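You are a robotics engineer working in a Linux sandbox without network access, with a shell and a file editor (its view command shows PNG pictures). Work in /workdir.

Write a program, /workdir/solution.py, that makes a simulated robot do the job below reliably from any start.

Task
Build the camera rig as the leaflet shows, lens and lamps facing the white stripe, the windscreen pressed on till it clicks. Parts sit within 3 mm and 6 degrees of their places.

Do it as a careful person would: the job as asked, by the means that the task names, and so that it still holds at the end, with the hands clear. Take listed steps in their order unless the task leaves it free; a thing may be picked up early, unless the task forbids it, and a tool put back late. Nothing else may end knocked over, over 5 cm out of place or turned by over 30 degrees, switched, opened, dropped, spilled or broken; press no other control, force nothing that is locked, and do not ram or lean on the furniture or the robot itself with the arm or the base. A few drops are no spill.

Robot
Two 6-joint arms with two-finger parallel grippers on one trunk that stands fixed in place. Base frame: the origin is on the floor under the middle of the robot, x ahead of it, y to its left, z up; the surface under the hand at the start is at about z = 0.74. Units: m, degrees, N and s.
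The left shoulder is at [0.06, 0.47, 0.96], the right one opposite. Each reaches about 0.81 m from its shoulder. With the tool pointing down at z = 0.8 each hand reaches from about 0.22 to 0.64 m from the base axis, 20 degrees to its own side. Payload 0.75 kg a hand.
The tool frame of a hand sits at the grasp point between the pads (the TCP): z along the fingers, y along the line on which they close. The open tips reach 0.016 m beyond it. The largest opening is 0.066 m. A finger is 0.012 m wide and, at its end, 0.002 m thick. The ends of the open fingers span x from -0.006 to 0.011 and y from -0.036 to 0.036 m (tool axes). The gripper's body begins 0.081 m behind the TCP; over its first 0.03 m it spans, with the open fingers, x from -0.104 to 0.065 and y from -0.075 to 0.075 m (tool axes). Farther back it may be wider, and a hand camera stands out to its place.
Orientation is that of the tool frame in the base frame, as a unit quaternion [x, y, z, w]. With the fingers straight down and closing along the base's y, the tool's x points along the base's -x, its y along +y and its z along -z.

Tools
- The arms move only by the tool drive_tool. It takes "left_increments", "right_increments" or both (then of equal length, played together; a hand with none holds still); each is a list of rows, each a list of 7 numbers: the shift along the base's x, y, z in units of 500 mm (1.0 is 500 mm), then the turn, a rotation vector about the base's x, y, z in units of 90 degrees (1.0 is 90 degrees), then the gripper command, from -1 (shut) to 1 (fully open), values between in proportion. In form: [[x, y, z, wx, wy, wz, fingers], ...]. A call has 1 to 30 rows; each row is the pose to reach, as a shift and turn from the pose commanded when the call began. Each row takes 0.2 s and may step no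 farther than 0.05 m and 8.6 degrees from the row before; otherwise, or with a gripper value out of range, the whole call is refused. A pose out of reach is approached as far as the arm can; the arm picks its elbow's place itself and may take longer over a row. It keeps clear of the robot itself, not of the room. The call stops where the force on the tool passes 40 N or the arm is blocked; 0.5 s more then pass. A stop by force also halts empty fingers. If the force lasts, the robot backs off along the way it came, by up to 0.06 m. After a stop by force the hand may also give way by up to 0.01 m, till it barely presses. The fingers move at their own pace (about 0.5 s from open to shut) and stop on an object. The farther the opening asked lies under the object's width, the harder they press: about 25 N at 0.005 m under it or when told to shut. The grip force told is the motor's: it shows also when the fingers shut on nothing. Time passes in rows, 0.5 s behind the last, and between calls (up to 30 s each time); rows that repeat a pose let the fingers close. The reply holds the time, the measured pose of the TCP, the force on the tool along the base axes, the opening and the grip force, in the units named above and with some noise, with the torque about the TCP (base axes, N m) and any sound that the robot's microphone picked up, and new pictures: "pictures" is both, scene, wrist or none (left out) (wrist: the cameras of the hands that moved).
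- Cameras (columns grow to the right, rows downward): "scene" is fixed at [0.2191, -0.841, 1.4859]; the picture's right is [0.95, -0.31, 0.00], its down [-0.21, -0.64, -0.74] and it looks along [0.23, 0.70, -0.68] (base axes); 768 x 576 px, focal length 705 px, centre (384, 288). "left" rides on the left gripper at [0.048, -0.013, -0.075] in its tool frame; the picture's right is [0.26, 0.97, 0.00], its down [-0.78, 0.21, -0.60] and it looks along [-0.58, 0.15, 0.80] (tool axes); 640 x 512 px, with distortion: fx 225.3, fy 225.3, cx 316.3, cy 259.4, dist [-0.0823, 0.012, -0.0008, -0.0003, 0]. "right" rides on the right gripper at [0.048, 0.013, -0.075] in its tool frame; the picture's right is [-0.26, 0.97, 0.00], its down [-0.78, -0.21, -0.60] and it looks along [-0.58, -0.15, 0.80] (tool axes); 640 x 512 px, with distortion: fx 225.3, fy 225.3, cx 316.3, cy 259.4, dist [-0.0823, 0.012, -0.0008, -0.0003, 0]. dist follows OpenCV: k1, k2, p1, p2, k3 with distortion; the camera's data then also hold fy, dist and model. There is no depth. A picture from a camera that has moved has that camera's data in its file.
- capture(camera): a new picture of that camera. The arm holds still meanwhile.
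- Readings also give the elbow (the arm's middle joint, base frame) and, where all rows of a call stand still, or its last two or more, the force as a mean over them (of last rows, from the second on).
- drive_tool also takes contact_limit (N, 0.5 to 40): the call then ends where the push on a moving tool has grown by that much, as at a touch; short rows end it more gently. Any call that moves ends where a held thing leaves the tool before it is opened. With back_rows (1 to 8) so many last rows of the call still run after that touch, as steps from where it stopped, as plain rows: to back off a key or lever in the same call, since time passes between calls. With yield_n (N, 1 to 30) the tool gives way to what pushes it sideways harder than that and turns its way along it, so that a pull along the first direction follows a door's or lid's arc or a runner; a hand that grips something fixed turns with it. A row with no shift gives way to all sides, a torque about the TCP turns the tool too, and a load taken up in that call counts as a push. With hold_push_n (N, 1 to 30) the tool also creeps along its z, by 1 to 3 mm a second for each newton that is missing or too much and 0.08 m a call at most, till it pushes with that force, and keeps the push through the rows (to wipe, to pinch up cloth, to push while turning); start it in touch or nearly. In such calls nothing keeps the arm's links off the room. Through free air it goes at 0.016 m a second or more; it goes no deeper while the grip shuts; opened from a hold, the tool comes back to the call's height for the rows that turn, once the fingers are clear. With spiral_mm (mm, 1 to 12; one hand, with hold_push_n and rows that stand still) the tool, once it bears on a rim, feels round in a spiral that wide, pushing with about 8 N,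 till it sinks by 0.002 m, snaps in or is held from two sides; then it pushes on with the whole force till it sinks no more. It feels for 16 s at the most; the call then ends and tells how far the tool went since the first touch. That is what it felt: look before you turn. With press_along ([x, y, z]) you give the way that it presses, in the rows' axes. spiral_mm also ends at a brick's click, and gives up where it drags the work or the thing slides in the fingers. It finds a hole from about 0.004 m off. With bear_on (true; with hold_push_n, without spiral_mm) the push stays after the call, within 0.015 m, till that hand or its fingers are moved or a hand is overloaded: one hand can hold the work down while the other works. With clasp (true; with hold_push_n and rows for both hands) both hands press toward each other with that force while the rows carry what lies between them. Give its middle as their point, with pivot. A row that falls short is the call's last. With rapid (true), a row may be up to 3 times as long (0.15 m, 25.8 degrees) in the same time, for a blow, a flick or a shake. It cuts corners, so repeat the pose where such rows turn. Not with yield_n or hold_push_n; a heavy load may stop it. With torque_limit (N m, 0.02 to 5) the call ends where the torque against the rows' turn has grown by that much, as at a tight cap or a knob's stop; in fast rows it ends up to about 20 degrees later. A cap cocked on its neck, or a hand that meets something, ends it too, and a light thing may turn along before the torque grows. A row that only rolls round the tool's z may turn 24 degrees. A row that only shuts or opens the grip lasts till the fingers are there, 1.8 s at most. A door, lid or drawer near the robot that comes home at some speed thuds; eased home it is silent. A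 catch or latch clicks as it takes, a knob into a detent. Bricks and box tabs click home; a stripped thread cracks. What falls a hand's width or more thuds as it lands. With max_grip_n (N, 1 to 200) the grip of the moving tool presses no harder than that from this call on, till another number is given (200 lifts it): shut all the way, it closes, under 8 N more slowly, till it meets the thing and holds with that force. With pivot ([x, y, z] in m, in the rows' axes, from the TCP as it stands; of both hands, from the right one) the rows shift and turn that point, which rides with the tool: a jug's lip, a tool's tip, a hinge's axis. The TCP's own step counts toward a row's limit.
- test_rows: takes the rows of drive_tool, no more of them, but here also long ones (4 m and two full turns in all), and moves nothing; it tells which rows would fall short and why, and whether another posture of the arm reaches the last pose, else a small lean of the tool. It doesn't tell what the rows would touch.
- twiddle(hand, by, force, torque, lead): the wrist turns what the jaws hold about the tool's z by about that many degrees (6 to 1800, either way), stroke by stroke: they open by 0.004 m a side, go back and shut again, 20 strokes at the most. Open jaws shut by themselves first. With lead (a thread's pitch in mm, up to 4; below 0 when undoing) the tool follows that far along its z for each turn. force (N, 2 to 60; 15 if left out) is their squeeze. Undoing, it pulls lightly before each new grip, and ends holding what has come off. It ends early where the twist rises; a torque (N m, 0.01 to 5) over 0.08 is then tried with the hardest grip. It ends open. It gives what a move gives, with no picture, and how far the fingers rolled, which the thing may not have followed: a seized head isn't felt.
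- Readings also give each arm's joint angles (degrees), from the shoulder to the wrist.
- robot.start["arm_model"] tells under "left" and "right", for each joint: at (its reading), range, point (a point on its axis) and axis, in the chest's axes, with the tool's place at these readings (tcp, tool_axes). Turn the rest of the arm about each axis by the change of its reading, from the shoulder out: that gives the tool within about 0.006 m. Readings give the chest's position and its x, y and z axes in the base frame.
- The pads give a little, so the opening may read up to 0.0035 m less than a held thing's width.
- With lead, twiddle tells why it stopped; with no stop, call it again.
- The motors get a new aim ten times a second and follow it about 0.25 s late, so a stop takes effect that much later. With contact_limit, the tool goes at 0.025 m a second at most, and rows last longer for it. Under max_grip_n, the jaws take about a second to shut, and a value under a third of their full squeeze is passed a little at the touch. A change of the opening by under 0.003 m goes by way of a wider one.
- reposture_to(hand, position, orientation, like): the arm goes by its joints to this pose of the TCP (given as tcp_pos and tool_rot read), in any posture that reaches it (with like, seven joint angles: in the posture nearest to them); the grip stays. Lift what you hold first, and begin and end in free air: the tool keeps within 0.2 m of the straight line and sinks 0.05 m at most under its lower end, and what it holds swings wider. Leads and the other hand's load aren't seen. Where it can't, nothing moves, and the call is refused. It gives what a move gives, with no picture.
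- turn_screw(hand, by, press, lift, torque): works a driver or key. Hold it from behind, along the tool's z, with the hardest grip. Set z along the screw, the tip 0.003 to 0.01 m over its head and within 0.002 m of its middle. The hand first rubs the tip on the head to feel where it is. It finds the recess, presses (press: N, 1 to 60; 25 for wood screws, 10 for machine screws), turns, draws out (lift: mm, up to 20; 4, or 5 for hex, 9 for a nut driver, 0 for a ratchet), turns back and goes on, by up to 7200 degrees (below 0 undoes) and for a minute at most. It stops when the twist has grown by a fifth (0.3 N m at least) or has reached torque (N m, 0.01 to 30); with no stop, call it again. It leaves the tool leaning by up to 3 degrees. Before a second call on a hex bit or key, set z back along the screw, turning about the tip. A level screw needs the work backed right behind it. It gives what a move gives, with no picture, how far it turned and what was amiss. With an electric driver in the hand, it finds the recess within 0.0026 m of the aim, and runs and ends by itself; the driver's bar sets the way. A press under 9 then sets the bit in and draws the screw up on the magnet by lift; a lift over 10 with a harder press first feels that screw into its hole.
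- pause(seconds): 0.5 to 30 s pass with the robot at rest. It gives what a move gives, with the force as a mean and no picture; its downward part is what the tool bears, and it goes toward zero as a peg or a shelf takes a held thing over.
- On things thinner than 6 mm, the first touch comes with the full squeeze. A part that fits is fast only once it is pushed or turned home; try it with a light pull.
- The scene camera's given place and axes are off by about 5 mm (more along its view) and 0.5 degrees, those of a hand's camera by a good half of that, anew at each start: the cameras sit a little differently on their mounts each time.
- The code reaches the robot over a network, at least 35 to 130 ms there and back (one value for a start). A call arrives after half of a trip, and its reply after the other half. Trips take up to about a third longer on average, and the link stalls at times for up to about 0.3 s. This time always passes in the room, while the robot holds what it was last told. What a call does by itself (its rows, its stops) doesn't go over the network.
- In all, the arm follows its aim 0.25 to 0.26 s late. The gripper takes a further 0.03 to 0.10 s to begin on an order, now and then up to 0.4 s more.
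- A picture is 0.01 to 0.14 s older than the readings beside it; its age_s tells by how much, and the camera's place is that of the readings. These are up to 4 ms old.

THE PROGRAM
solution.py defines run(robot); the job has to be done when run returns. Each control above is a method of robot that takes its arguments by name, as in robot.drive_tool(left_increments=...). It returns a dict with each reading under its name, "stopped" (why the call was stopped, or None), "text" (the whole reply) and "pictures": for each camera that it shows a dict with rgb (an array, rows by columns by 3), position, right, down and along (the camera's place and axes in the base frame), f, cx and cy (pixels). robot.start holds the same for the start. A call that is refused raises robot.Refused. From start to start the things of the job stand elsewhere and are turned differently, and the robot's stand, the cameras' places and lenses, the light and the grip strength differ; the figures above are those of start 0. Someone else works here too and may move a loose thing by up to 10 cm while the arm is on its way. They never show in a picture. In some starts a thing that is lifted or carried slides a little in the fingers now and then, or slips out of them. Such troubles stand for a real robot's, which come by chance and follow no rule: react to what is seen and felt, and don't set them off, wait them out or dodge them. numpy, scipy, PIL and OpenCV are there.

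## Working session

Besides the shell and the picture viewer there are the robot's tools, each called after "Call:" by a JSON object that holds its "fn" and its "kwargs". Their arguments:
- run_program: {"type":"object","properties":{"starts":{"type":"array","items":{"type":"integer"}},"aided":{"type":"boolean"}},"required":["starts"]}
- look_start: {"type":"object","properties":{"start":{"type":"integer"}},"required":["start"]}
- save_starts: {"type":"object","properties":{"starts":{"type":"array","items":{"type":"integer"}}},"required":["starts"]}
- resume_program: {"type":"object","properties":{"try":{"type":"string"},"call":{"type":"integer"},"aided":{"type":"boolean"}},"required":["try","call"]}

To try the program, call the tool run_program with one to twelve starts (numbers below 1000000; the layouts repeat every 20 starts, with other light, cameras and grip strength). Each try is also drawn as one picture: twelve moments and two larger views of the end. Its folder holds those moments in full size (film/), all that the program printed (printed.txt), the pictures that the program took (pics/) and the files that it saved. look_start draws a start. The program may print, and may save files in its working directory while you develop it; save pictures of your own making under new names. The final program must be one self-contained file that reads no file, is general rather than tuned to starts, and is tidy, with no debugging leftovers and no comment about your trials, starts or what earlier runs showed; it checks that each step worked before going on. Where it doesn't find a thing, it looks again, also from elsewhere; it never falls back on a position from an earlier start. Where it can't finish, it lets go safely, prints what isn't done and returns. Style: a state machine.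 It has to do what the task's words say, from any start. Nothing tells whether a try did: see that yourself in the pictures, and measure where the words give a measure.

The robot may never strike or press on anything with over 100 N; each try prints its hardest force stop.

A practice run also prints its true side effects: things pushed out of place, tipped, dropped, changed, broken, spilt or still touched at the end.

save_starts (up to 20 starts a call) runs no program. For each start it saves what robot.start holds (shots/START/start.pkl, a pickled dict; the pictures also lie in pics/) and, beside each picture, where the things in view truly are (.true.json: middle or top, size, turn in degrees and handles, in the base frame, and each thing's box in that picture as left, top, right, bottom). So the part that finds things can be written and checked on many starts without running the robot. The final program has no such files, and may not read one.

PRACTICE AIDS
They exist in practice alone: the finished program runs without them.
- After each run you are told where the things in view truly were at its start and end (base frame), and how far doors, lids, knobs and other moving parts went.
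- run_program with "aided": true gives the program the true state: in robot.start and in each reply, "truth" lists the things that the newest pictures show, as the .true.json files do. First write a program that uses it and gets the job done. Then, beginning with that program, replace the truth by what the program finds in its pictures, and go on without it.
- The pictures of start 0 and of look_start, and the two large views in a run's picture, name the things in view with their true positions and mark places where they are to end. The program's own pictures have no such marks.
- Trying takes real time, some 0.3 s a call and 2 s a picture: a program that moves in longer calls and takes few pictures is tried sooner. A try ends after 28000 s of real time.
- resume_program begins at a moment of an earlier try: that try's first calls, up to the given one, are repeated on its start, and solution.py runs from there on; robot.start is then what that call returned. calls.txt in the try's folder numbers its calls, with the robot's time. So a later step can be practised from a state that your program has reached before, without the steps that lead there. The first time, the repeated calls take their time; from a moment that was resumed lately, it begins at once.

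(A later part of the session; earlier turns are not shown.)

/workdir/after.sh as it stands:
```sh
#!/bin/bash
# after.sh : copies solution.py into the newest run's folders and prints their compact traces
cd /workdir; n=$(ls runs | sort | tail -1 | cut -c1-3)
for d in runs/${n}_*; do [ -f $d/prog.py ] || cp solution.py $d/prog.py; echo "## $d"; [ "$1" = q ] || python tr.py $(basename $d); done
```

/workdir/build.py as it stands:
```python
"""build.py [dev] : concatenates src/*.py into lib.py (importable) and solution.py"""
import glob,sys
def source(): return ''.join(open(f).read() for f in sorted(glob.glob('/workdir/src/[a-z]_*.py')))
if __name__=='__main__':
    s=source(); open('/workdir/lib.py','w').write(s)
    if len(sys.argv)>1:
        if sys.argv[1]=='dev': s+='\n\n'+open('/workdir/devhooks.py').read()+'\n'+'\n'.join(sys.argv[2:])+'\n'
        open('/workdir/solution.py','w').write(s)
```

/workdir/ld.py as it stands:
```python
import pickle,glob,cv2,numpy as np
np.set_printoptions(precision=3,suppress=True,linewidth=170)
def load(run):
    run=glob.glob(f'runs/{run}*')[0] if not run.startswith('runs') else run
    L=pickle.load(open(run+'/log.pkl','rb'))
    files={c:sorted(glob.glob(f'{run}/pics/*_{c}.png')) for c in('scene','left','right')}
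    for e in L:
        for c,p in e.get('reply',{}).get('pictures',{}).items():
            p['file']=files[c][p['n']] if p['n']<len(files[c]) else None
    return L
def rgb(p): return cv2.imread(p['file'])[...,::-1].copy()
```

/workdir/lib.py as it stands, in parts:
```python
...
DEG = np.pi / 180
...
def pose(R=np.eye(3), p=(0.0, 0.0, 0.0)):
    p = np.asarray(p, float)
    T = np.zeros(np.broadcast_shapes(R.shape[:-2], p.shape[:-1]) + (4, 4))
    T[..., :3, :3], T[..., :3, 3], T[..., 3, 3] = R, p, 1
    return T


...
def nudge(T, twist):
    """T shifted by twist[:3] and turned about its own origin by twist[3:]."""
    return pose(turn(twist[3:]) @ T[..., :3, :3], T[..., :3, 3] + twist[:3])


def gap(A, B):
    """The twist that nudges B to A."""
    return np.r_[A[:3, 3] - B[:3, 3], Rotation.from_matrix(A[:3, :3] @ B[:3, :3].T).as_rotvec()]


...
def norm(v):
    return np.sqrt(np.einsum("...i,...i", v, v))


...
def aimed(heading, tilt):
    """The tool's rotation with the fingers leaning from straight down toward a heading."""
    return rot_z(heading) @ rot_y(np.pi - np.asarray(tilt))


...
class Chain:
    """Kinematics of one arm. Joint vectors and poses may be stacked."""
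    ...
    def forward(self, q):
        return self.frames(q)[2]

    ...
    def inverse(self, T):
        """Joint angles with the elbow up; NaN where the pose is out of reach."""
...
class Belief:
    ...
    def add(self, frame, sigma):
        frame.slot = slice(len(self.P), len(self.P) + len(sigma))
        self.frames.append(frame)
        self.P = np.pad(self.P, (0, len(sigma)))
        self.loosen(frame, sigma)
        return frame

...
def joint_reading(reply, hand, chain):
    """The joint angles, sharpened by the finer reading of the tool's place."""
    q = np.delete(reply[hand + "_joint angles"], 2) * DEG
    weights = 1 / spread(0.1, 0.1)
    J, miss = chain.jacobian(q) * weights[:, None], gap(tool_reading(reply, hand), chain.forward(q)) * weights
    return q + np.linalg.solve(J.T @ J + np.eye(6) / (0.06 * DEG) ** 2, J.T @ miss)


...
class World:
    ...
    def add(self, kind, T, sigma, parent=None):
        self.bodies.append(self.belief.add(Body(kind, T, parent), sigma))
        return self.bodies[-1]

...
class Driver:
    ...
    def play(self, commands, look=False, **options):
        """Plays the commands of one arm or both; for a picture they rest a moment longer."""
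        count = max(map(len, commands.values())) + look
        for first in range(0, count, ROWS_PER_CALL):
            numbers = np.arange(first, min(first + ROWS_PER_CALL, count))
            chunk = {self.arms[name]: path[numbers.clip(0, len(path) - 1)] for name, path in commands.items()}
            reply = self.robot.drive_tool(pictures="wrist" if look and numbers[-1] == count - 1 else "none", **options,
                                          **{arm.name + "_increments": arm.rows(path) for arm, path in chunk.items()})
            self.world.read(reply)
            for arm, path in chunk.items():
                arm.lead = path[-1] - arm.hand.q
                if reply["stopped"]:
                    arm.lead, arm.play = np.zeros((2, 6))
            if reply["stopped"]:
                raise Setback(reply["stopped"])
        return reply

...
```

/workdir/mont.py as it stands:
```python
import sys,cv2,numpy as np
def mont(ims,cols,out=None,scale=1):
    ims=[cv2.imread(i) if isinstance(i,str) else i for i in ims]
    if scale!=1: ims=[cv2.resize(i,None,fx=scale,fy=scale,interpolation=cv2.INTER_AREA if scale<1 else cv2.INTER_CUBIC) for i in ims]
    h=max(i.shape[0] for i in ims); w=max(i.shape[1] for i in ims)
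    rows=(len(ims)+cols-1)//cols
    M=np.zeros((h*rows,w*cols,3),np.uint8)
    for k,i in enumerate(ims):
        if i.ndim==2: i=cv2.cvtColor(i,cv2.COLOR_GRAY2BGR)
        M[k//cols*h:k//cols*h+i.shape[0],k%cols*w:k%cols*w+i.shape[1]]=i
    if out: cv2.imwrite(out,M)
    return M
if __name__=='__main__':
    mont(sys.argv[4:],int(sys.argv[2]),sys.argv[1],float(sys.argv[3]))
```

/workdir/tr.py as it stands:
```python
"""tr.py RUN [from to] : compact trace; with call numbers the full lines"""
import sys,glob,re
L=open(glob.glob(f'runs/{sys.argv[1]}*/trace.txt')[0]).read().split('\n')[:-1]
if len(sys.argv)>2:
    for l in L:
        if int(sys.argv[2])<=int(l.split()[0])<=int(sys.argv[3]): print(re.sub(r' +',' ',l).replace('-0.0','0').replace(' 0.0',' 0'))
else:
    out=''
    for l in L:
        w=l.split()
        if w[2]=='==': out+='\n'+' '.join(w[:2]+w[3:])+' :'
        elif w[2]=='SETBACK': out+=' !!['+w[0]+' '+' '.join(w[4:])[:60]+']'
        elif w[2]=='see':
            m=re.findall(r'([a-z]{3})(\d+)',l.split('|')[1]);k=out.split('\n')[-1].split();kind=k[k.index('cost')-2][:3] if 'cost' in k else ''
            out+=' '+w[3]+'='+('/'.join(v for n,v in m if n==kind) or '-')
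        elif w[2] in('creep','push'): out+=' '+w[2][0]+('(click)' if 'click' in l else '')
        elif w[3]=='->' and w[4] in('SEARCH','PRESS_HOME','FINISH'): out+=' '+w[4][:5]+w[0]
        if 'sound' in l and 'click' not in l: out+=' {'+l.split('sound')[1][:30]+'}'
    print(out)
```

```bash
cd /workdir && export OMP_NUM_THREADS=1 OPENBLAS_NUM_THREADS=1 && ./after.sh | cut -c1-700; (python rp.py 013 > /tmp/rp.log 2>&1 &)
```

```text
## runs/013_start63

6 16 riser riser right cost 1.2 seats lean 10>10 w 38 : r6=83 r7=79 c c c r8=70 r9=71 r10=73 c r11=70 c p r12=70 p r13=73 c p r14=73 PRESS23 p p r15=73
28 68 remote remote right cost 0.1 seats lean 0>0 w 28 : r16=64 r17=56 c r18=58 r19=76 r20=75 c r21=76 c PRESS37 p p r22=73
42 94 camera camera right cost 1.4 seats lean 0>2 w 42 : r23=71 r24=74 c r25=77 r26=68 r27=68 c r28=68 c c c c PRESS54 p p r29=62
59 122 drive drive right cost 1.6 seats lean 20>20 w 10 : r30=79 r31=78 c r32=86 r33=86 r34=89 c r35=87 c c PRESS71 p p r36=73
76 155 camera battery battery right cost 0.9 seats lean 0>0 w 15 : r37=83 r38=82 c c r39=86 r40=80 r41=84 c r42=83 c c c c PRESS89 p p r43=85
94 184 holder holder right cost 1.1 seats lean 10>10 w 28 : r44=78 r45=84 c c r46=78 r47=82 r48=82 c r49=81 c c p r50=87 PRESS106 p p p p r51=84
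113 213 microphone microphone left cost 0.8 seats lean 30>31 w 20 : l6=76 l7=73 c l8=75 l9=76 l10=75 c l11=78 c c p l12=75 PRESS125 p p l13=81
130 246 windscreen windscreen right cost 0.2 seats lean 10>10 w 36 : r52=85 r53=87 c c r54=75 r55=55 r56=55 c r57=60 c c PRESS142 p p p p p p r58=69
151 282 left pole pole left cost 0.2 seats lean 10>10 w 16 : l14=79 l15=80 c l16=75 l17=91 l18=89 c l19=89 c c c c PRESS164 p p l20=82
169 315 right pole pole right cost 0.1 seats lean 10>10 w 16 : r59=74 r60=78 c r61=88 r62=86 r63=83 c r64=83 c c p r65=82 p r66=78 c c c p r67=84 p r68=81 c c c c p r69=82 p r70=79 c c c c PRESS200 p p r71=89
205 366 left lamp lamp left cost 0.9 seats lean 10>10 w 36 : l21=81 l22=79 c l23=78 l24=74 l25=75 c l26=75 c c PRESS216 p p l27=78
221 395 right lamp lamp right cost 0.1 seats lean 10>12 w 36 : r72=77 r73=73 c r74=74 r75=74 r76=74 c r77=76 c c c c p r78=77 PRESS235 p p r79=68
240 428 left battery battery left cost 2.6 seats lean 10>10 w 33 : l28=92 l29=88 c l30=85 l31=86 p p l32=93
252 451 left battery battery left cost 2.5 seats lean 10>10 w 33 : l33=93 l34=88 c l35=88 l36=88 p p l37=93
263 469 left battery battery left cost 2.6 seats lean 10>10 w 33 : l38=93 l39=87 c l40=87 l41=85 l42=86 c l43=85 c c c PRESS274 p p p p l44=83 !![281 the part isn't in its place]
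281 497 left battery battery left cost 2.6 seats lean 10>10 w 33 : l45=92 l46=88 c l47=85 l48=86 p p l49=91
292 519 left battery battery left cost 2.5 seats lean 10>10 w 33 : l50=93 l51=88 c l52=87 l53=84 p p l54=94
303 541 left battery battery left cost 2.6 seats lean 10>10 w 33 : l55=93 l56=90 c l57=84 l58=84 p p l59=94
314 560 left battery battery left cost 2.6 seats lean 10>10 w 33 : l60=95 l61=89 c l62=84 l63=84 p p l64=95
325 579 left battery battery left cost 2.6 seats lean 10>10 w 33 : l65=94 l66=89 c l67=84 l68=84 p p l69=93
336 598 left battery battery left cost 2.6 seats lean 10>10 w 33 : l70=93 l71=88 c l72=85 l73=84 l74=83 c l75=87 c c c c p l76=65 p l77=61 c c c c p l78=59 p l79=66 c c c c p l80=65 p l81=66 c c c c p l82=66 p l83=64 c c c c p l84=64 p l85=67 c c c c p l86=64 p l87=66 !![386 the part won't go in] p l88=68 l89=64 c l90=66 c c c c p l91=71 p l92=81 c c c c p l93=25/55 p l94=14/60 c c c c p l95=62 p l96=64 c c c c p l97=67 PRESS417
```

View /workdir/runs/013_start63/film.png

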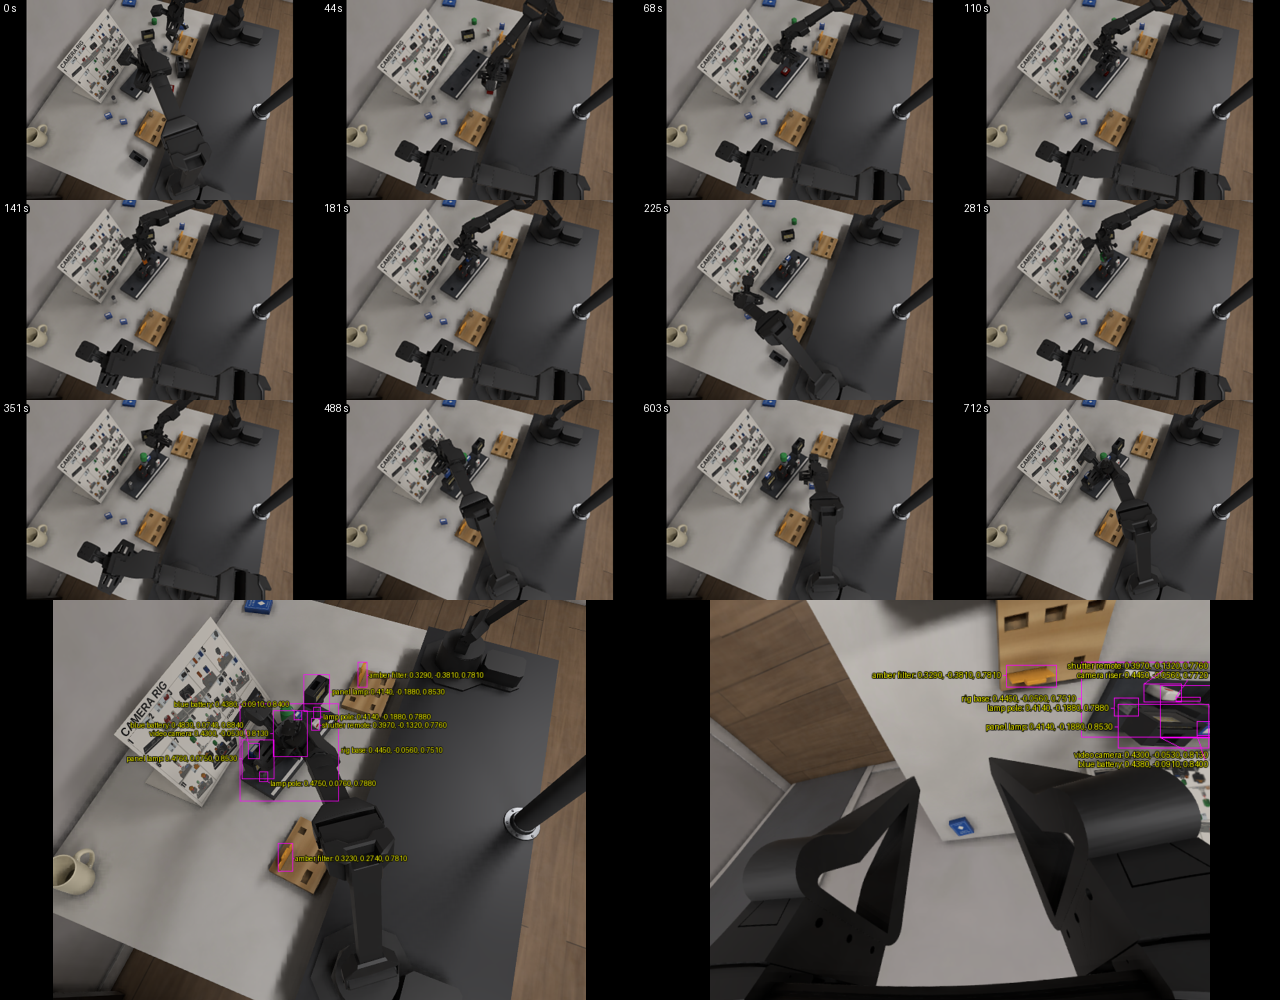

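```bash
cd /workdir && python tr.py 013 104 113 | cut -c1-120; echo; python tr.py 013 136 151 | cut -c1-150; echo;  python tr.py 013 244 252 | cut -c1-120; echo; python tr.py 013 270 281 | cut -c1-120
```

```text
104 204 creep 2 miss 0 0.4 18.6 0.4 0.6 0.3 | F 1.0 0.7 2.1 w 26.9
105 205 creep 2 miss -0.1 0.3 13.2 0.4 0.4 -0.1 | F -1.6 -1.6 5.0 w 26.9
106 206 push 1 miss 1.1 -0.5 5.2 0.8 -0.8 0.1 | F -1.4 -0.6 1.7 w 26.9
106 206 see r50 miss 0.7 -0.6 5.7 0.5 -1.2 0.2 | cam66 hol87
106 206 insert -> PRESS_HOME
107 207 slide 2 miss -1.8 -0.2 4.6 0.7 -0.4 0.3 | F -0.7 -0.4 6.1 w 26.9
108 208 push 1 miss -1.9 0.1 4.6 1.1 -0.8 0.6 | F -4.6 -4.3 8.4 w 26.9
109 209 push 1 miss -1.8 0.2 4.4 1.6 -1.3 0.7 | F -4.7 -5.2 16.8 w 26.9
110 210 push 1 miss -1.7 0.3 4.4 2.2 -2.0 0.8 | F -1.9 -0.8 23.0 w 26.9
110 210 press_home -> CHECK
111 211 push 3 miss -2.2 0.6 5.3 2.6 -2.4 1.0 | F -7.8 -7.2 3.7 w 26.9
112 212 grip 2 seat -2.2 0.6 5.3 2.6 -2.4 1.0 | F -4.8 -4.4 0.1 w 35.5
113 213 slide 5 seat -2.2 0.6 5.3 2.6 -2.4 1.0 | F 0.1 0.7 -3.3 w 35.5
113 213 see r51 seat 0 -0.7 5.0 -0.8 -1.1 0.6 | cam64 hol84
113 213 check -> CHOOSE
113 213 == microphone microphone left cost 0.8 seats lean 30>31 w 20

136 260 grip 2 tool 0.5 0.1 0.8 -0.7 0.4 -0.2 | F -3.4 0.3 1.3 w 34.7
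137 262 slide 6 inhand -0.6 0 -0.8 0.1 -0.4 0.3 | F -0.8 0.1 -3.6 w 34.7
137 262 see r54 inhand -1.0 0 -0.9 1.1 -0.2 1.1 | win75
137 262 grasp -> CARRY
138 266 travel 14 miss 0.3 3.7 45.4 -0.4 -0.4 0 | F 7.4 6.9 0.7 w 34.7
138 266 see r55 miss 1.6 4.7 44.9 -1.3 0 0 | mic78 win55
138 266 carry -> INSERT
139 268 slide 3 miss 0.3 -0.9 37.4 0.4 0 0 | F 6.4 6.9 1.2 w 34.7
139 268 see r56 miss 0.7 -0.8 37.1 0.5 0 0 | mic87 win55
140 270 creep 2 miss 0.1 0.2 33.5 0.6 0.3 0 | F 0.9 1.6 -2.1 w 34.7
140 270 see r57 miss 0 0.1 33.5 0.7 0.2 0 | mic86 win60
141 271 creep 2 miss 0.6 0 28.6 0.6 0.3 0 | F 6.0 6.3 1.1 w 34.7
142 273 creep 3 miss -0.1 -0.5 21.0 0.1 0.2 0 | F 0.7 0.7 1.7 w 34.7
142 273 insert -> PRESS_HOME
143 274 slide 4 miss -0.5 -0.2 2.0 0.3 0.5 0 | F 2.3 2.1 8.8 w 34.7
144 275 push 1 miss -0.9 0.6 1.9 0.2 0.8 0 | F -3.4 -1.6 6.5 w 34.7
145 276 push 1 miss -0.5 1.0 1.8 0.2 0.7 0 | F -0.1 1.2 11.9 w 34.7
146 276 push 1 miss 0 1.5 1.6 0.3 0.9 0 | F 3.0 3.5 18.9 w 34.7
147 277 push 1 miss 0.9 1.5 1.1 0.2 0.7 0 | F 1.3 2.3 23.1 w 34.7
148 278 push 2 miss 5.7 -1.0 -7.9 -0.5 -0.9 0 | F -2.5 -1.1 23.5 w 35.6
148 278 press_home -> CHECK
149 279 push 4 miss 4.5 -0.5 -7.5 -0.5 -0.5 0 | F -3.2 -2.6 2.4 w 34.6
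150 281 grip 2 seat 4.5 -0.5 -7.5 -0.5 -0.5 0 | F -3.1 -3.6 -0.6 w 43.7
151 282 slide 5 seat 4.5 -0.5 -7.5 -0.5 -0.5 0 | F 1.4 1.0 -2.6 w 43.7
151 282 see r58 seat 0.8 0.1 0.6 -0.6 -0.2 0 | win69
151 282 check -> CHOOSE
151 282 == left pole pole left cost 0.2 seats lean 10>10 w 16

244 438 creep 2 tool 0.1 0.2 0.4 0.2 -0.3 -0.1 | F -3.5 1.4 1.7 w 47.4
244 438 approach -> GRASP
245 439 grip 2 tool -0.4 0.3 0.6 0.1 -0.4 -0.1 | F -3.4 1.5 1.0 w 32.0
246 441 slide 6 inhand 0.8 0 -0.7 0 0.4 0 | F -1.2 0.4 -3.4 w 32.0
246 441 see l30 inhand 0.4 -0.1 -0.5 0.1 0.5 -0.2 | bat85
246 441 grasp -> CARRY
247 445 travel 5 inhand 0 0 0 0 0 0 | F -1.2 0 1.2 w 32.0
247 445 see l31 inhand -0.1 0 0.3 0 0 -0.1 | lam85 bat86
247 445 carry -> SET_DOWN
248 446 slide 4 inhand 0 0 0.1 0 0 0 | F -0.7 -0.4 2.7 w 32.0
249 447 push 1 inhand 0 0 0.1 0 0 0 | F -1.7 -0.3 2.9 w 32.0
250 448 push 1 inhand 0 0 0.1 0 0 0 | F -2.0 0.2 -0.2 w 32.0
251 449 grip 2 tool 0 0 -0.2 0 0 0 | F -1.2 0.9 -0.4 w 40.9
252 451 slide 5 tool 0.1 0.6 -52.7 -0.1 0 0 | F 3.2 -1.4 -2.3 w 40.9
252 451 see l32 tool -1.3 -1.0 -52.3 -0.9 0.8 0 | lam90 bat93
252 451 set_down -> CHOOSE
252 451 == left battery battery left cost 2.5 seats lean 10>10 w 33

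270 484 slide 4 miss -3.2 -0.3 40.8 -0.3 -0.1 0.4 | F 7.3 -7.4 0.1 w 31.8
270 484 see l42 miss -3.2 -1.1 41.7 0 -0.2 0.2 | lam72 bat86
271 486 creep 1 miss -0.2 0.7 42.2 0.5 -0.9 -0.1 | F 5.8 -6.8 1.4 w 31.8
271 486 see l43 miss -0.2 1.0 42.4 0.6 -0.9 -0.1 | lam69 bat85
272 488 creep 2 miss 0.7 0.7 38.4 0.4 -1.2 -0.1 | F 2.9 -3.5 0 w 31.8
273 488 creep 1 miss 0.4 -0.7 34.7 0.2 -1.0 -0.2 | F 6.2 -6.5 0.8 w 31.8
274 489 creep 1 miss -0.6 -1.9 25.5 -0.1 -0.9 -0.1 | F 6.5 -5.9 0.4 w 31.8
274 489 insert -> PRESS_HOME
275 491 slide 5 miss -0.3 -0.7 4.1 0.5 -1.1 -0.1 | F 2.8 -3.0 6.8 w 31.8
276 492 push 1 miss -0.5 -0.9 4.2 0.4 -0.6 -0.2 | F -5.1 5.5 3.4 w 31.8
277 492 push 1 miss -0.3 -1.6 4.1 0.5 -0.2 -0.2 | F -1.3 0.7 10.1 w 31.8
278 493 push 1 miss -0.2 -3.3 3.9 0.1 0.1 -0.1 | F -2.0 2.3 15.1 w 31.8
278 493 press_home -> CHECK
279 494 push 3 miss -0.5 -1.9 6.1 0.5 0.9 -0.1 | F -4.7 5.0 -1.5 w 31.8
280 495 grip 2 seat -0.5 -1.9 6.1 0.5 0.9 -0.1 | F 2.4 -2.3 1.0 w 41.1
281 497 slide 5 seat -0.5 -1.9 6.1 0.5 0.9 -0.1 | F 0.5 -1.2 -1.3 w 41.1
281 497 see l44 seat 0.1 -1.6 6.2 0.4 1.0 1.1 | lam71 bat83
281 497 SETBACK check the part isn't in its place
281 497 recover -> CHOOSE
281 497 == left battery battery left cost 2.6 seats lean 10>10 w 33
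```

```bash
cd /workdir && python tr.py 013 174 205 | cut -c1-120; python - <<'E'
from ld import load
L=load('runs/013_start63')
for i in range(142,151): print(i,L[i]['reply']['text'].replace('\n',' | ')[:60],'...',[l for l in L[i]['reply']['text'].split('\n') if 'ound' in l or 'lick' in l or 'heard' in l])
print(L[148]['reply']['text'])
E
```

```text
174 327 grip 2 tool 0.8 0 -0.1 0.4 0.2 0 | F -0.1 0.4 3.9 w 15.0
175 329 slide 6 inhand -1.0 0 0.2 0 -0.2 0 | F 0.3 0 -3.7 w 15.0
175 329 see r61 inhand -1.4 0.5 0.5 -1.0 0.7 -0.7 | bas78 pol88
175 329 grasp -> CARRY
176 333 travel 13 miss 0.9 -2.1 33.9 -1.7 -0.5 0.1 | F -2.8 -1.4 0.1 w 15.0
176 333 see r62 miss 0.7 -2.6 33.1 -2.1 -1.7 0.5 | bas83 pol86
176 333 carry -> INSERT
177 335 slide 3 miss -1.0 -0.4 27.0 -0.3 0.1 0.1 | F 4.4 2.2 -2.0 w 15.0
177 335 see r63 miss -0.5 -0.3 29.2 0.1 2.6 0.2 | bas82 pol83
178 337 creep 3 miss 0.8 -0.8 20.9 1.3 1.3 0.3 | F 0.9 -0.3 1.4 w 15.0
178 337 see r64 miss 1.0 -1.1 21.3 1.8 1.5 0.2 | bas86 pol83
179 338 creep 1 miss -0.2 -0.5 19.2 1.8 1.7 0 | F 0.4 0.3 0.8 w 15.0
180 339 creep 2 miss 0 0.8 15.5 1.8 1.7 -0.3 | F -4.6 -4.0 10.1 w 15.0
181 340 push 1 miss 1.0 -0.8 12.6 0.9 1.4 0.4 | F -1.1 -0.3 0.6 w 14.9
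181 340 see r65 miss 0.6 -0.8 12.7 0.9 1.8 0.3 | bas86 win31 pol82
182 341 push 1 miss 1.0 -1.1 13.4 0.1 1.6 0.4 | F -1.0 -1.7 -1.5 w 14.9
183 342 slide 3 miss 0.7 -1.5 16.1 -0.8 -0.3 -0.1 | F -2.5 -2.8 -0.2 w 14.9
183 342 see r66 miss 2.0 -1.7 16.5 -0.2 -0.8 -0.6 | bas86 pol78
184 344 creep 2 miss 1.1 -1.6 16.6 0 -0.7 -0.5 | F -0.4 -2.5 5.1 w 14.9
185 345 creep 1 miss 0.4 -0.5 16.5 0.3 -0.5 0 | F -2.6 -3.3 6.5 w 14.9
186 345 creep 1 miss -2.4 0.3 16.2 0.5 0.1 0.1 | F -4.1 -4.7 12.2 w 15.0
187 346 push 1 miss -1.5 -1.0 13.0 -0.4 -0.2 0.5 | F -0.4 0.8 0.8 w 14.9
187 346 see r67 miss 1.2 -0.9 13.5 -0.7 -3.4 0.2 | bas87 pol84
188 348 push 1 miss 1.0 -0.8 13.6 -1.4 -3.2 0.1 | F -1.2 -0.9 -1.9 w 14.9
189 349 slide 4 miss 0.9 -1.5 16.7 -0.9 -0.4 -0.1 | F 3.4 1.8 -1.9 w 14.9
189 349 see r68 miss 2.3 -1.7 17.3 -0.5 -1.0 -0.7 | bas84 win33 pol81
190 351 creep 3 miss 1.4 -1.0 17.2 -0.5 -0.6 -0.1 | F -1.2 -1.1 3.5 w 14.9
191 352 creep 1 miss 1.1 0.1 16.9 -0.4 -0.4 0.1 | F -4.0 -3.8 8.2 w 15.0
192 352 creep 1 miss -0.4 1.0 16.8 -0.3 0 -0.1 | F -3.5 -4.3 8.0 w 14.9
193 353 creep 1 miss -2.7 1.7 16.9 0 0.5 -0.2 | F -5.7 -3.5 13.2 w 15.0
194 354 push 1 miss -1.3 0.1 12.6 -1.0 0.2 0.2 | F -0.4 0.6 1.0 w 14.9
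194 354 see r69 miss 0.8 -0.2 12.9 -1.8 -3.3 0.4 | bas84 win28 pol82
195 355 push 1 miss 0.7 -0.2 12.6 -2.8 -3.3 0.3 | F -2.4 -2.8 -0.2 w 14.9
196 357 slide 4 miss 0.7 -1.4 17.1 -0.8 -0.2 0 | F 4.5 3.2 -2.0 w 14.9
196 357 see r70 miss 1.0 -1.5 17.2 -1.3 -0.5 0.1 | bas80 pol79
197 358 creep 1 miss 1.8 -0.7 17.0 -0.4 0.1 0.1 | F 4.3 2.1 -2.9 w 14.9
198 359 creep 2 miss 0.8 -0.6 16.4 -0.3 0.6 0 | F -0.4 -0.7 2.0 w 14.9
199 360 creep 1 miss 0.7 -0.4 15.3 -0.4 0.8 -0.1 | F 1.8 0.4 1.1 w 14.9
200 361 creep 1 miss 1.5 -0.8 10.7 -0.8 0.7 0.1 | F 1.3 -1.1 1.5 w 14.9
200 361 insert -> PRESS_HOME
201 362 slide 2 miss 1.4 -0.5 2.3 -1.0 0.7 0 | F -2.1 -4.0 9.4 w 14.9
202 362 push 1 miss 1.7 -0.8 2.5 -1.7 0.7 0.3 | F -1.7 -0.2 5.3 w 14.9
202 362 press_home -> CHECK
203 363 push 1 miss 1.7 -1.2 2.9 -2.5 0.9 0.2 | F -1.7 -0.4 -2.1 w 14.9
204 364 grip 2 seat 1.7 -1.2 2.9 -2.5 0.9 0.2 | F -3.3 -1.7 0.7 w 23.9
205 366 slide 6 seat 1.7 -1.2 2.9 -2.5 0.9 0.2 | F -0.8 0.5 -3.2 w 23.9
205 366 see r71 seat 1.8 -1.1 3.3 -0.5 1.0 0.4 | bas79 win24 pol89
205 366 check -> CHOOSE
205 366 == left lamp lamp left cost 0.9 seats lean 10>10 w 36
142 clock: 272.6 | left_tcp_pos: [0.2989, 0.4957, 1.0596] | left ... []
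143 clock: 273.9 | left_tcp_pos: [0.2988, 0.4957, 1.0596] | left ... ['heard: snap']
144 clock: 274.8 | left_tcp_pos: [0.2988, 0.4958, 1.0596] | left ... []
145 clock: 275.6 | left_tcp_pos: [0.2987, 0.4958, 1.0596] | left ... []
146 clock: 276.3 | left_tcp_pos: [0.2987, 0.4958, 1.0596] | left ... []
147 clock: 277.1 | left_tcp_pos: [0.2987, 0.4958, 1.0597] | left ... []
148 clock: 278.0 | left_tcp_pos: [0.2987, 0.4958, 1.0597] | left ... []
149 clock: 279.4 | left_tcp_pos: [0.2986, 0.4958, 1.0597] | left ... []
150 clock: 280.6 | left_tcp_pos: [0.2986, 0.4958, 1.0597] | left ... []
clock: 278.0
left_tcp_pos: [0.2987, 0.4958, 1.0597]
left_tool_rot: [0.005, 0.995, 0.001, 0.1]
left_ft_force: [1.4, -0.3, 0.5]
left_wrist_torque: [-0.01, -0.03, -0.03]
left_width: 0.0272
left_finger_force: 0.0
left_joint angles: [-7.3, -30.2, 0.0, 119.0, 1.4, 79.8, -8.0]
left_elbow: [-0.036, 0.4565, 1.2484]
right_tcp_pos: [0.4477, -0.0614, 0.9061]
right_tool_rot: [-0.355, 0.933, 0.034, 0.051]
right_ft_force: [-2.5, -1.1, 23.5]
right_wrist_torque: [0.12, -0.01, -0.04]
right_width: 0.0356
right_finger_force: 32.0
right_joint angles: [46.1, 41.1, 0.0, 57.0, 1.2, 75.0, 4.1]
right_elbow: [0.2292, -0.2961, 1.1491]
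right joints allow a turn about the tool's z of: [170.0, -170.0]
chest position: [-0.0003, 0.0, 0.96]
chest axes: [[1.0, 0.0, 0.0003], [0.0, 1.0, -0.0001], [-0.0003, 0.0001, 1.0]]
```

```bash
cd /workdir && cat > jt.py <<'E'
"""jt.py RUN hand from to : per call joint change, lead and play (deg)"""
from tv import *
import sys
L=load(glob.glob(f'runs/{sys.argv[1]}*')[0]);h=sys.argv[2];st=L[0]['reply']
ch=Chain(np.add(st["chest position"],st["arm_model"][h]["point"][1]),-1 if h=='left' else 1)
f=lambda v:' '.join('%5.2f'%x for x in v/DEG)
q0=None
for i in range(int(sys.argv[3])-1,int(sys.argv[4])+1):
    r=L[i]['reply'];q=joint_reading(r,h,ch)
    if q0 is not None: print(i,'dq',f(q-q0),'| lead',f(L[i]['lead'][h][0]),'|',''.join('+-0'[0 if p>1e-4 else 1 if p<-1e-4 else 2] for p in L[i]['lead'][h][1]),'dz %.1f'%((ch.forward(q)-ch.forward(q0))[2,3]*1e3),r[h+'_ft_force'])
    q0=q
print(f(q))
E
python jt.py 013 right 176 203; cat /tmp/rp.log
```

```text
176 dq -1.87 21.23 -30.04 19.87  9.65 -93.82 | lead  0.22 -0.56  0.69 -1.18 -1.02  0.81 | -+-++- dz -11.7 [-2.8, -1.4, 0.1]
177 dq  0.17 -0.31  2.23  0.09 -4.07 -0.22 | lead  0.59 -2.17  1.72 -1.79 -1.85  1.29 | +-+--+ dz -6.8 [4.4, 2.2, -2.0]
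178 dq  1.00  0.75  0.46 -2.48 -1.30  2.32 | lead  0.51 -0.37  1.26 -1.51 -1.47  1.34 | +++--+ dz -8.5 [0.9, -0.3, 1.4]
179 dq  0.00  0.14  0.25  0.18 -0.80  0.09 | lead  0.50 -0.23  1.01 -1.30 -1.22  1.46 | ++++-+ dz -1.9 [0.4, 0.3, 0.8]
180 dq -0.13  0.51 -0.02  0.03 -0.51  0.03 | lead  0.63  0.31  1.03 -1.27 -1.56  1.11 | ++++-- dz -3.7 [-4.6, -4.0, 10.1]
181 dq -0.25  0.65 -0.54  0.74  0.90 -1.24 | lead  0.25 -0.10  0.91 -1.14 -0.72  1.23 | 0++-+- dz -2.7 [-1.1, -0.3, 0.6]
182 dq -0.38  0.19 -0.54  0.84  0.92 -0.86 | lead  0.38 -0.19  0.54 -0.84 -0.92  0.86 | 000000 dz 1.0 [-1.0, -1.7, -1.5]
183 dq  0.43  0.92 -2.48 -1.38  3.33  2.20 | lead  0.69 -0.20  0.46 -1.49 -0.97  1.25 | ++--++ dz 2.6 [-2.5, -2.8, -0.2]
184 dq  0.08  0.02 -0.03 -0.01 -0.14 -0.12 | lead  0.61 -0.22  1.25 -1.02 -1.85  0.31 | ++++-- dz 0.0 [-0.4, -2.5, 5.1]
185 dq -0.01 -0.00  0.04 -0.02 -0.32 -0.51 | lead  0.62 -0.21  1.21 -1.00 -2.02  0.19 | ++++-- dz -0.1 [-2.6, -3.3, 6.5]
186 dq  0.06  0.04  0.05  0.32 -0.66 -0.29 | lead  0.55  0.46  1.16 -1.13 -2.06  0.34 | ++++-- dz -0.2 [-4.1, -4.7, 12.2]
187 dq -0.27  0.73 -0.58  0.69  0.82 -1.01 | lead  0.27 -0.19  0.95 -1.13 -0.74  0.99 | 0++-+- dz -3.1 [-0.4, 0.8, 0.8]
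188 dq -0.36  0.27 -0.46  0.79  0.62 -0.70 | lead  0.36 -0.27  0.46 -0.79 -0.62  0.70 | 000000 dz 0.1 [-1.2, -0.9, -1.9]
189 dq -0.79 -1.90  3.03  2.70 -3.24 -2.67 | lead  0.35 -1.85  1.28 -1.12 -1.41  0.85 | --++-- dz 3.3 [3.4, 1.8, -1.9]
190 dq -0.16  0.04  0.02  0.52 -0.21 -1.12 | lead  0.23 -0.27  1.26 -0.86 -1.92  0.31 | -+++-- dz -0.1 [-1.2, -1.1, 3.5]
191 dq -0.16  0.05  0.02  0.30 -0.22 -0.61 | lead  0.39 -0.31  1.24 -1.16 -2.34  0.54 | -+++-- dz -0.3 [-4.0, -3.8, 8.2]
192 dq -0.02  0.05 -0.01  0.24 -0.39 -0.03 | lead  0.41 -0.36  1.25 -1.34 -2.30  0.54 | -+++-- dz -0.1 [-3.5, -4.3, 8.0]
193 dq  0.06 -0.02  0.08  0.35 -0.58 -0.17 | lead  0.35  0.41  1.17 -1.69 -2.27  0.48 | -+++-- dz 0.2 [-5.7, -3.5, 13.2]
194 dq -0.29  0.81 -0.47  0.66  0.78 -1.00 | lead  0.29 -0.27  0.84 -1.25 -0.66  0.96 | 0++-+- dz -4.2 [-0.4, 0.6, 1.0]
195 dq -0.38  0.48 -0.76  0.74  1.05 -0.49 | lead  0.38 -0.48  0.76 -0.74 -1.05  0.49 | 000000 dz -0.2 [-2.4, -2.8, -0.2]
196 dq -0.26 -2.75  4.36  2.41 -4.83 -2.60 | lead  0.39 -1.95  1.47 -1.13 -1.74  0.78 | --++-- dz 4.7 [4.5, 3.2, -2.0]
197 dq -0.03 -0.52  1.08  0.21 -1.42 -0.50 | lead  0.42 -1.93  1.51 -0.66 -1.95  0.49 | --++-- dz -0.2 [4.3, 2.1, -2.9]
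198 dq -0.09 -0.01  0.29  0.70 -0.58 -0.60 | lead  0.51 -0.30  1.22 -0.79 -1.52  0.69 | -+++-- dz -0.6 [-0.4, -0.7, 2.0]
199 dq -0.11  0.12  0.08  0.40 -0.22 -0.31 | lead  0.62 -0.27  1.14 -0.88 -1.31  0.75 | -+++-- dz -1.0 [1.8, 0.4, 1.1]
200 dq -0.18  0.63  0.02  0.57 -0.21 -0.90 | lead  0.80 -0.27  1.12 -1.00 -1.44  1.03 | -+++-- dz -4.6 [1.3, -1.1, 1.5]
201 dq -0.08  1.15 -0.00  0.59 -0.89 -0.62 | lead  0.88 -0.04  1.42 -0.88 -2.12  0.75 | -+++-- dz -8.3 [-2.1, -4.0, 9.4]
202 dq -0.33  0.23 -0.46  0.63  0.91 -0.87 | lead  0.33  0.30  0.83 -1.31 -0.76  0.82 | 0++-+- dz 0.3 [-1.7, -0.2, 5.3]
203 dq -0.39  0.24 -0.49  0.82  0.93 -0.59 | lead  0.39 -0.24  0.49 -0.82 -0.93  0.59 | 000000 dz 0.6 [-1.7, -0.4, -2.1]
31.31 27.95 103.03 23.14 41.82 -59.37
```

```bash
cd /workdir && python jt.py 013 right 169 176; python - <<'E'
from ld import load
L=load('runs/013_start63')
for i in range(170,177): print(i,[l for l in L[i]['reply']['text'].split('\n') if not any(l.startswith(k) for k in('left_','right_','chest','clock'))], L[i]['reply']['right_joint angles'])
E
```

```text
169 dq  0.00  0.00  0.00  0.00  0.00  0.00 | lead -0.17 -0.78  0.36 -0.15 -0.20 -0.12 | --+--- dz 0.0 [0.3, 0.3, 0.6]
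170 dq  0.00 -0.03  0.02 -0.00 -0.02  0.00 | lead -0.17 -0.78  0.36 -0.15 -0.20 -0.12 | --+--- dz 0.0 [1.0, 0.1, 1.1]
171 dq 45.29 32.15  9.79 -9.74 -35.18 54.28 | lead  0.37  0.39  0.34 -0.06 -0.67  0.39 | +++--+ dz -195.3 [0.6, 0.0, 1.3]
172 dq -0.38  7.33  0.75 -2.39 -8.61  4.81 | lead -0.26  0.60  0.31 -0.11  0.08  0.05 | -++--+ dz -40.6 [0.2, 0.6, 2.2]
173 dq -0.29  1.94  0.01 -0.32 -1.54  0.08 | lead -0.36  0.66  0.30 -0.26 -0.22 -0.03 | -++--+ dz -10.4 [-0.4, 0.0, 1.7]
174 dq  0.00  0.04  0.01 -0.17 -0.09  0.01 | lead -0.37  0.63  0.29 -0.09 -0.12 -0.04 | -++--+ dz -0.2 [-0.1, 0.4, 3.9]
175 dq -0.01 -7.23 -2.35  2.53  9.11 -2.78 | lead -0.34 -0.69 -0.23  0.15  0.15 -0.54 | ---++- dz 46.8 [0.3, 0.0, -3.7]
176 dq -1.87 21.23 -30.04 19.87  9.65 -93.82 | lead  0.22 -0.56  0.69 -1.18 -1.02  0.81 | -+-++- dz -11.7 [-2.8, -1.4, 0.1]
34.17 25.45 97.86 11.53 52.15 -45.99
170 ["left joints allow a turn about the tool's z of: [160.0, -180.0]"] [-8.6, -30.0, 0.0, 119.7, 1.7, 78.8, -8.6]
171 ["right joints allow a turn about the tool's z of: [130.0, -220.0]"] [36.7, 2.2, 0.0, 129.5, -8.0, 43.6, 45.7]
172 ["right joints allow a turn about the tool's z of: [120.0, -220.0]"] [36.3, 9.5, 0.0, 130.2, -10.4, 35.0, 50.5]
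173 ["right joints allow a turn about the tool's z of: [120.0, -220.0]"] [36.0, 11.5, 0.0, 130.3, -10.7, 33.5, 50.6]
174 ["right joints allow a turn about the tool's z of: [120.0, -220.0]"] [36.0, 11.5, 0.0, 130.3, -10.9, 33.4, 50.6]
175 ["right joints allow a turn about the tool's z of: [120.0, -220.0]"] [36.0, 4.2, 0.0, 127.9, -8.4, 42.5, 47.8]
176 ["right joints allow a turn about the tool's z of: [220.0, -130.0]"] [34.2, 25.4, 0.0, 97.9, 11.5, 52.2, -46.0]
```

```bash
cd /workdir && cat > jc.py <<'E'
"""jc.py RUN hand : chained command less reading, in joints; prints where it leaves the friction band"""
from tv import *
import sys
L=load(glob.glob(f'runs/{sys.argv[1]}*')[0]);h=sys.argv[2];st=L[0]['reply']
ch=Chain(np.add(st["chest position"],st["arm_model"][h]["point"][1]),-1 if h=='left' else 1)
f=lambda v:' '.join('%5.2f'%x for x in v/DEG)
C=pose(aimed(0,0),st[h+'_tcp_pos']);units=np.repeat([.5,np.pi/2],3);first=True
for i,e in enumerate(L[1:],1):
    rows=e['kw'].get(h+'_increments')
    if not rows or 'reply' not in e: continue
    tw=np.array(rows[-1][:6])*units;C=nudge(C,tw);q=joint_reading(e['reply'],h,ch)
    if len(rows)>5 and 'lead' in e:
        play=e['lead'][h][1];want=ch.forward(q+play);g=gap(C,want)
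        print(i,len(rows),'turn %3.0f'%(norm(tw[3:])/DEG),'off',' '.join('%5.1f'%x for x in g*U),'|',f(ch.inverse(C)-q-play),'| q',' '.join('%.0f'%x for x in q/DEG))
        C=want
E
python jc.py 013 right
```

```text
1 12 turn  11 off   1.0   0.2  -6.8  -0.1  -0.1  -0.3 |  0.24  0.07  1.26 -0.17 -1.51  0.52 | q -9 -29 119 3 80 -10
3 11 turn  48 off   1.4   0.6  10.6   0.4  -1.0  -0.3 | -0.07 -0.93 -0.65  0.28  0.43  0.35 | q 14 38 61 19 105 40
4 10 turn  47 off  -1.6   0.1  -1.3  -0.2  -0.3   0.2 |  0.28 -0.22  0.58 -0.27 -0.45  0.15 | q 40 27 77 6 93 20
5 8 turn  34 off  -0.0   0.4  -2.7  -0.4   0.2  -0.4 |  0.24  0.44 -0.07 -0.46  0.08  0.85 | q 32 2 109 -3 52 12
6 7 turn  21 off  -0.2  -0.7   8.5   0.6  -0.6  -0.2 | -0.07 -0.99  0.19  0.08 -0.01  0.16 | q 33 26 82 -20 44 37
8 16 turn  94 off   1.7   5.0  -3.5   0.1  -1.6   0.6 |  0.66  0.76 -0.72 -1.58 -0.98  0.71 | q 61 33 87 11 54 -43
9 8 turn   3 off   0.1  -0.3  -0.7   0.0   0.0  -0.0 | -0.05  0.05  0.08  0.07 -0.12 -0.07 | q 62 40 85 10 49 -42
14 7 turn   2 off   0.8  -0.4   4.6   0.4  -0.0  -0.2 | -0.14 -0.63  0.21  0.14  0.10 -0.02 | q 62 37 84 10 54 -41
15 8 turn  24 off   0.1  -0.7  -1.5  -0.1   0.3   0.0 | -0.11  0.23 -0.14  0.14  0.19 -0.15 | q 44 47 63 7 64 -33
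28 6 turn   0 off   0.0  -0.5   1.9   0.2   0.3   0.1 | -0.17 -0.18 -0.02  0.38  0.28 -0.32 | q 44 44 67 7 63 -33
29 13 turn  19 off   0.8  -3.2  -8.8  -0.8   0.2  -0.0 | -0.11  1.30  0.10 -0.93 -1.09  0.51 | q 10 15 114 2 52 -50
30 9 turn   3 off   0.4   0.8  -0.4  -0.2  -0.0   0.1 |  0.25  0.13 -0.13 -0.34 -0.01  0.44 | q 9 22 115 2 45 -54
33 7 turn   2 off  -0.4  -0.4  -0.1  -0.1   0.2   0.0 | -0.01  0.07 -0.09 -0.09  0.26  0.03 | q 9 18 113 3 50 -54
34 15 turn  77 off  -1.0   2.1   3.4   1.9  -0.7  -0.3 | -0.08 -1.34  1.62  0.88 -2.15 -0.18 | q 45 35 84 -2 65 62
42 6 turn   1 off   0.4   1.0   2.4   0.2  -0.0   0.1 | -0.01 -0.14 -0.26  0.13  0.22 -0.22 | q 46 34 83 -3 67 63
43 20 turn 127 off  -1.5  -1.6  -7.3   0.5  -2.1   0.1 |  0.78 -0.34  2.31 -1.61 -3.74  1.57 | q 51 11 117 3 51 -63
44 8 turn   4 off  -0.1   1.7   2.3   0.2  -0.3  -0.1 |  0.22 -0.32 -0.11 -0.08  0.11  0.41 | q 51 18 118 2 45 -61
47 7 turn   2 off   0.5   0.9   1.5   0.4  -0.4   0.2 |  0.07 -0.33  0.14 -0.08 -0.37 -0.15 | q 51 14 116 2 52 -61
48 11 turn  38 off  -0.7   0.0   7.1   1.3   0.4  -0.3 | -0.39 -1.05  0.56  1.22 -0.11 -0.41 | q 45 43 61 0 77 -29
59 6 turn   1 off   1.5  -2.2   0.2  -0.4  -0.3  -0.1 | -0.10 -0.08  0.10 -0.50  0.05  0.14 | q 45 42 59 1 80 -30
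61 8 turn  23 off  -1.8  -0.2 -11.1   2.2  -2.0   0.2 |  0.40 -0.44  2.88 -0.74 -5.25  1.55 | q 52 13 120 -11 67 153
62 6 turn   1 off   1.9   0.3  -0.5   0.1   0.0   0.2 | -0.21  0.21 -0.27 -0.10 -0.04 -0.40 | q 51 17 125 -13 57 156
65 7 turn   2 off  -2.2  -2.0  -1.3  -0.3   0.5   0.2 | -0.01  0.09  0.34  0.16  0.09 -0.33 | q 51 12 124 -13 62 154
67 7 turn  22 off   0.7   1.6  12.2   1.7  -1.4  -0.2 | -0.00 -2.07  1.87  0.37 -1.95 -0.28 | q 44 47 48 13 74 -33
76 7 turn   1 off  -0.8  -0.7   2.8   0.1  -0.5   0.3 |  0.07 -0.82  1.01 -0.19 -0.58 -0.34 | q 45 48 45 11 78 -31
77 15 turn  64 off   1.1  -2.2 -15.1   0.6   1.4  -0.7 | -0.75  3.30 -0.34  0.71 -1.51 -0.56 | q -4 2 132 2 46 -17
78 9 turn   4 off   2.7  -0.9   2.5  -0.1  -0.6  -0.1 | -0.12 -0.36 -0.23 -0.03  0.02 -0.03 | q -4 12 130 2 39 -16
82 7 turn   2 off  -1.6   1.7  -1.7   0.2   0.1   0.2 |  0.20  0.04  0.38  0.22 -0.32 -0.20 | q -4 7 128 2 46 -16
83 15 turn  65 off  -2.0   2.0   9.5   0.3  -0.7  -0.1 |  0.41 -0.96 -0.10 -0.28  0.35  0.51 | q 44 43 52 2 88 -31
94 6 turn   1 off   0.5  -1.4   2.2   0.2  -0.3  -0.2 | -0.11 -0.54  0.55 -0.09 -0.36  0.06 | q 44 40 57 2 84 -31
95 9 turn  32 off   1.5   1.0 -10.2  -1.3  -0.6   0.5 |  0.78  1.40 -0.05 -1.55 -1.62  0.94 | q 23 19 110 15 52 -90
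96 8 turn   2 off   2.2   1.0   3.1  -0.3  -0.3  -0.1 |  0.21 -0.25 -0.50 -0.77  0.44  0.96 | q 25 26 111 17 44 -92
100 7 turn   2 off  -1.0  -2.1  -1.5   0.2   0.3  -0.2 | -0.35  0.01  0.38  0.42 -0.12 -0.46 | q 25 21 110 15 48 -89
101 11 turn  30 off  -2.9   2.0   6.9   1.2  -0.0  -0.1 |  0.06 -1.25  1.08  0.88 -0.71 -0.04 | q 45 43 55 5 76 -31
113 6 turn   1 off   0.0  -2.5   2.3   0.3  -0.1  -0.0 | -0.23 -0.83  1.09  0.14 -0.57 -0.23 | q 47 41 55 1 78 -31
114 15 turn  78 off  -0.8  -0.6 -14.4   0.8   1.3   0.1 | -0.83  0.82  2.04  0.81 -1.48 -1.02 | q -7 -30 120 1 79 -7
132 12 turn   7 off   5.1  -0.3   7.6   0.5  -1.2   0.0 | -0.26 -0.60 -0.51  0.73 -0.08 -0.69 | q -0 32 93 0 47 6
133 8 turn   1 off   0.6   0.6   0.6  -0.5  -0.1   0.1 |  0.29 -0.04 -0.06 -0.79 -0.02  0.68 | q -1 37 92 2 42 5
137 7 turn   2 off  -1.9   0.8   1.7   0.1   0.1   0.1 |  0.04 -0.43  0.41  0.14  0.11 -0.11 | q -1 34 90 2 48 5
138 15 turn  52 off  -4.7  -0.6   5.8   0.0  -0.5  -0.1 |  0.44 -1.56  1.72 -0.42 -0.59  0.45 | q 45 42 46 3 85 -0
151 6 turn   1 off   1.5  -0.4  -2.4   0.3   0.3  -0.2 | -0.30  0.25  0.02  0.45 -0.23 -0.12 | q 46 39 51 2 83 4
152 14 turn  42 off  -0.8   1.0 -13.0  -0.0   1.6   0.1 |  0.48  0.91  1.67 -0.31 -1.01  0.34 | q -8 -30 119 2 79 -8
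171 10 turn   6 off   2.3   2.7   3.2   0.6  -0.5  -0.0 |  0.05 -0.32 -0.36  0.19 -0.12 -0.03 | q 37 2 129 -8 44 46
172 8 turn   3 off   0.2  -0.6   1.1  -0.0   0.0  -0.1 | -0.09 -0.18 -0.05  0.04  0.28 -0.07 | q 36 9 130 -10 35 51
175 7 turn   2 off  -0.4  -0.8  -2.2  -0.1   0.1   0.3 | -0.08  0.24  0.22 -0.02 -0.34 -0.37 | q 36 4 128 -8 42 48
176 14 turn  80 off   0.6   0.4   6.5  -0.0  -1.6  -0.2 |  0.43 -1.31  0.76 -1.13 -0.98  1.16 | q 34 25 98 12 52 -46
205 7 turn   1 off  -0.2  -1.0  -2.8  -0.1   0.0  -0.2 | -0.07  0.18  0.34  0.08 -0.47 -0.08 | q 30 22 102 21 50 -58
206 12 turn  76 off  -2.0  -2.3  -6.9   0.9   0.8   0.2 | -1.58  0.33  0.99  1.17 -0.32 -1.81 | q -8 -30 120 1 78 -7
223 12 turn  35 off   4.3   2.9   9.3   0.2  -1.2   0.1 |  0.25 -0.71 -0.67 -0.21  0.11  0.24 | q 16 30 89 7 54 -21
224 6 turn   1 off   0.2  -0.3  -0.2   0.1  -0.0  -0.1 | -0.07  0.01  0.04  0.12 -0.10 -0.07 | q 16 34 89 6 49 -21
227 7 turn   1 off  -0.5  -0.1   3.5   0.4  -0.3  -0.4 | -0.10 -0.63  0.43  0.32 -0.20  0.14 | q 16 32 86 6 54 -21
228 11 turn  41 off  -0.4  -1.0  -2.8  -1.1  -0.1   0.1 |  0.38  0.32 -0.08 -1.22  0.16  0.79 | q 34 18 94 12 61 -46
240 6 turn   1 off  -3.1   1.9  -0.5   0.2  -0.1   0.2 |  0.37 -0.36  0.67  0.16 -0.55  0.05 | q 32 17 93 12 65 -49
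241 12 turn  77 off   0.4  -3.1  -7.7   0.7   0.6  -0.2 | -1.39  0.65  0.95  0.81 -0.86 -1.24 | q -7 -29 119 1 79 -7
```

```bash
cd /workdir && export OMP_NUM_THREADS=1 OPENBLAS_NUM_THREADS=1 && cat /tmp/rp.log; ls /tmp/snap/013 | wc -l; du -sh /tmp/snap; (for k in camera lamp riser holder battery; do echo $k; python dims.py $k 013 .2; done > /tmp/d1.txt 2>&1 &) ; for k in base drive pole filter microphone windscreen; do echo $k; python dims.py $k 013 .22; done; sleep 20; cat /tmp/d1.txt
```

```text
138
990M	/tmp/snap
base
25 views
rms 0.26 d=119.48(0.12) sw=330.91(0.17) sd=10.33(0.04) sy=-51.82(0.07) rw=52.81(0.18) rd=40.76(0.12) rx=0.25(0.14) ry=0.23(0.07) c=0.09(0.03) mw=29.98(0.13) md=15.30(0.09) mx=84.78(0.14) my=-30.06(0.07) pw=15.93(0.07) p1=-134.26(0.12) p2=134.48(0.18) py=-0.39(0.07)
drive
39 views
rms 0.29 w=21.82(0.06) d=8.75(0.03)
pole
41 views
rms 0.23 w=15.37(0.03)
filter
18 views
rms 0.27 t=2.75(0.04) h=54.21(0.07) tw=28.80(0.07) td=5.32(0.04)
microphone
17 views
rms 0.26 r=10.23(0.03) rc=10.21(0.04) h=45.49(0.06)
windscreen
43 views
rms 0.19 h=33.00(0.04) r=11.02(0.01) t=40.07(0.04)
camera
32 views
rms 0.29 d=41.60(0.04) lr=24.13(0.03) lx=-0.16(0.05) lz=35.13(0.07) ly=-50.96(0.04) bw=33.61(0.05) bd=15.63(0.03) bx=36.02(0.03) by=0.19(0.03) c=0.96(0.01) hw=18.77(0.05) hd=18.65(0.04) hx=-2.87(0.05) hy=0.09(0.03) dw=22.44(0.06) dd=10.64(0.05) dx=-40.16(0.04) dy=0.02(0.03)
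lamp
49 views
rms 0.28 d=35.82(0.03) h=18.10(0.10) nw=31.32(0.12) nd=31.33(0.15) ny=0.18(0.07) bw=33.65(0.04) bd=15.79(0.03) bx=-0.15(0.02) by=5.15(0.02) c=0.84(0.02) c2=1.08(0.02) sw=68.96(0.04) sd=3.89(0.02) sy=-11.46(0.02) ww=59.04(0.07) wh=35.92(0.18) wz=49.15(0.09)
riser
14 views
rms 0.30 d=38.16(0.06) h=26.27(0.06) tw=29.85(0.07) td=17.98(0.04) tx=0.45(0.05) ty=-0.34(0.04)
holder
23 views
rms 0.24 h=13.08(0.07) tw=17.25(0.08) r=10.37(0.02) rz=33.09(0.04)
battery
130 views
rms 0.28 w=32.49(0.03) d=14.12(0.03) lw=24.31(0.04) ld=8.34(0.02)
```

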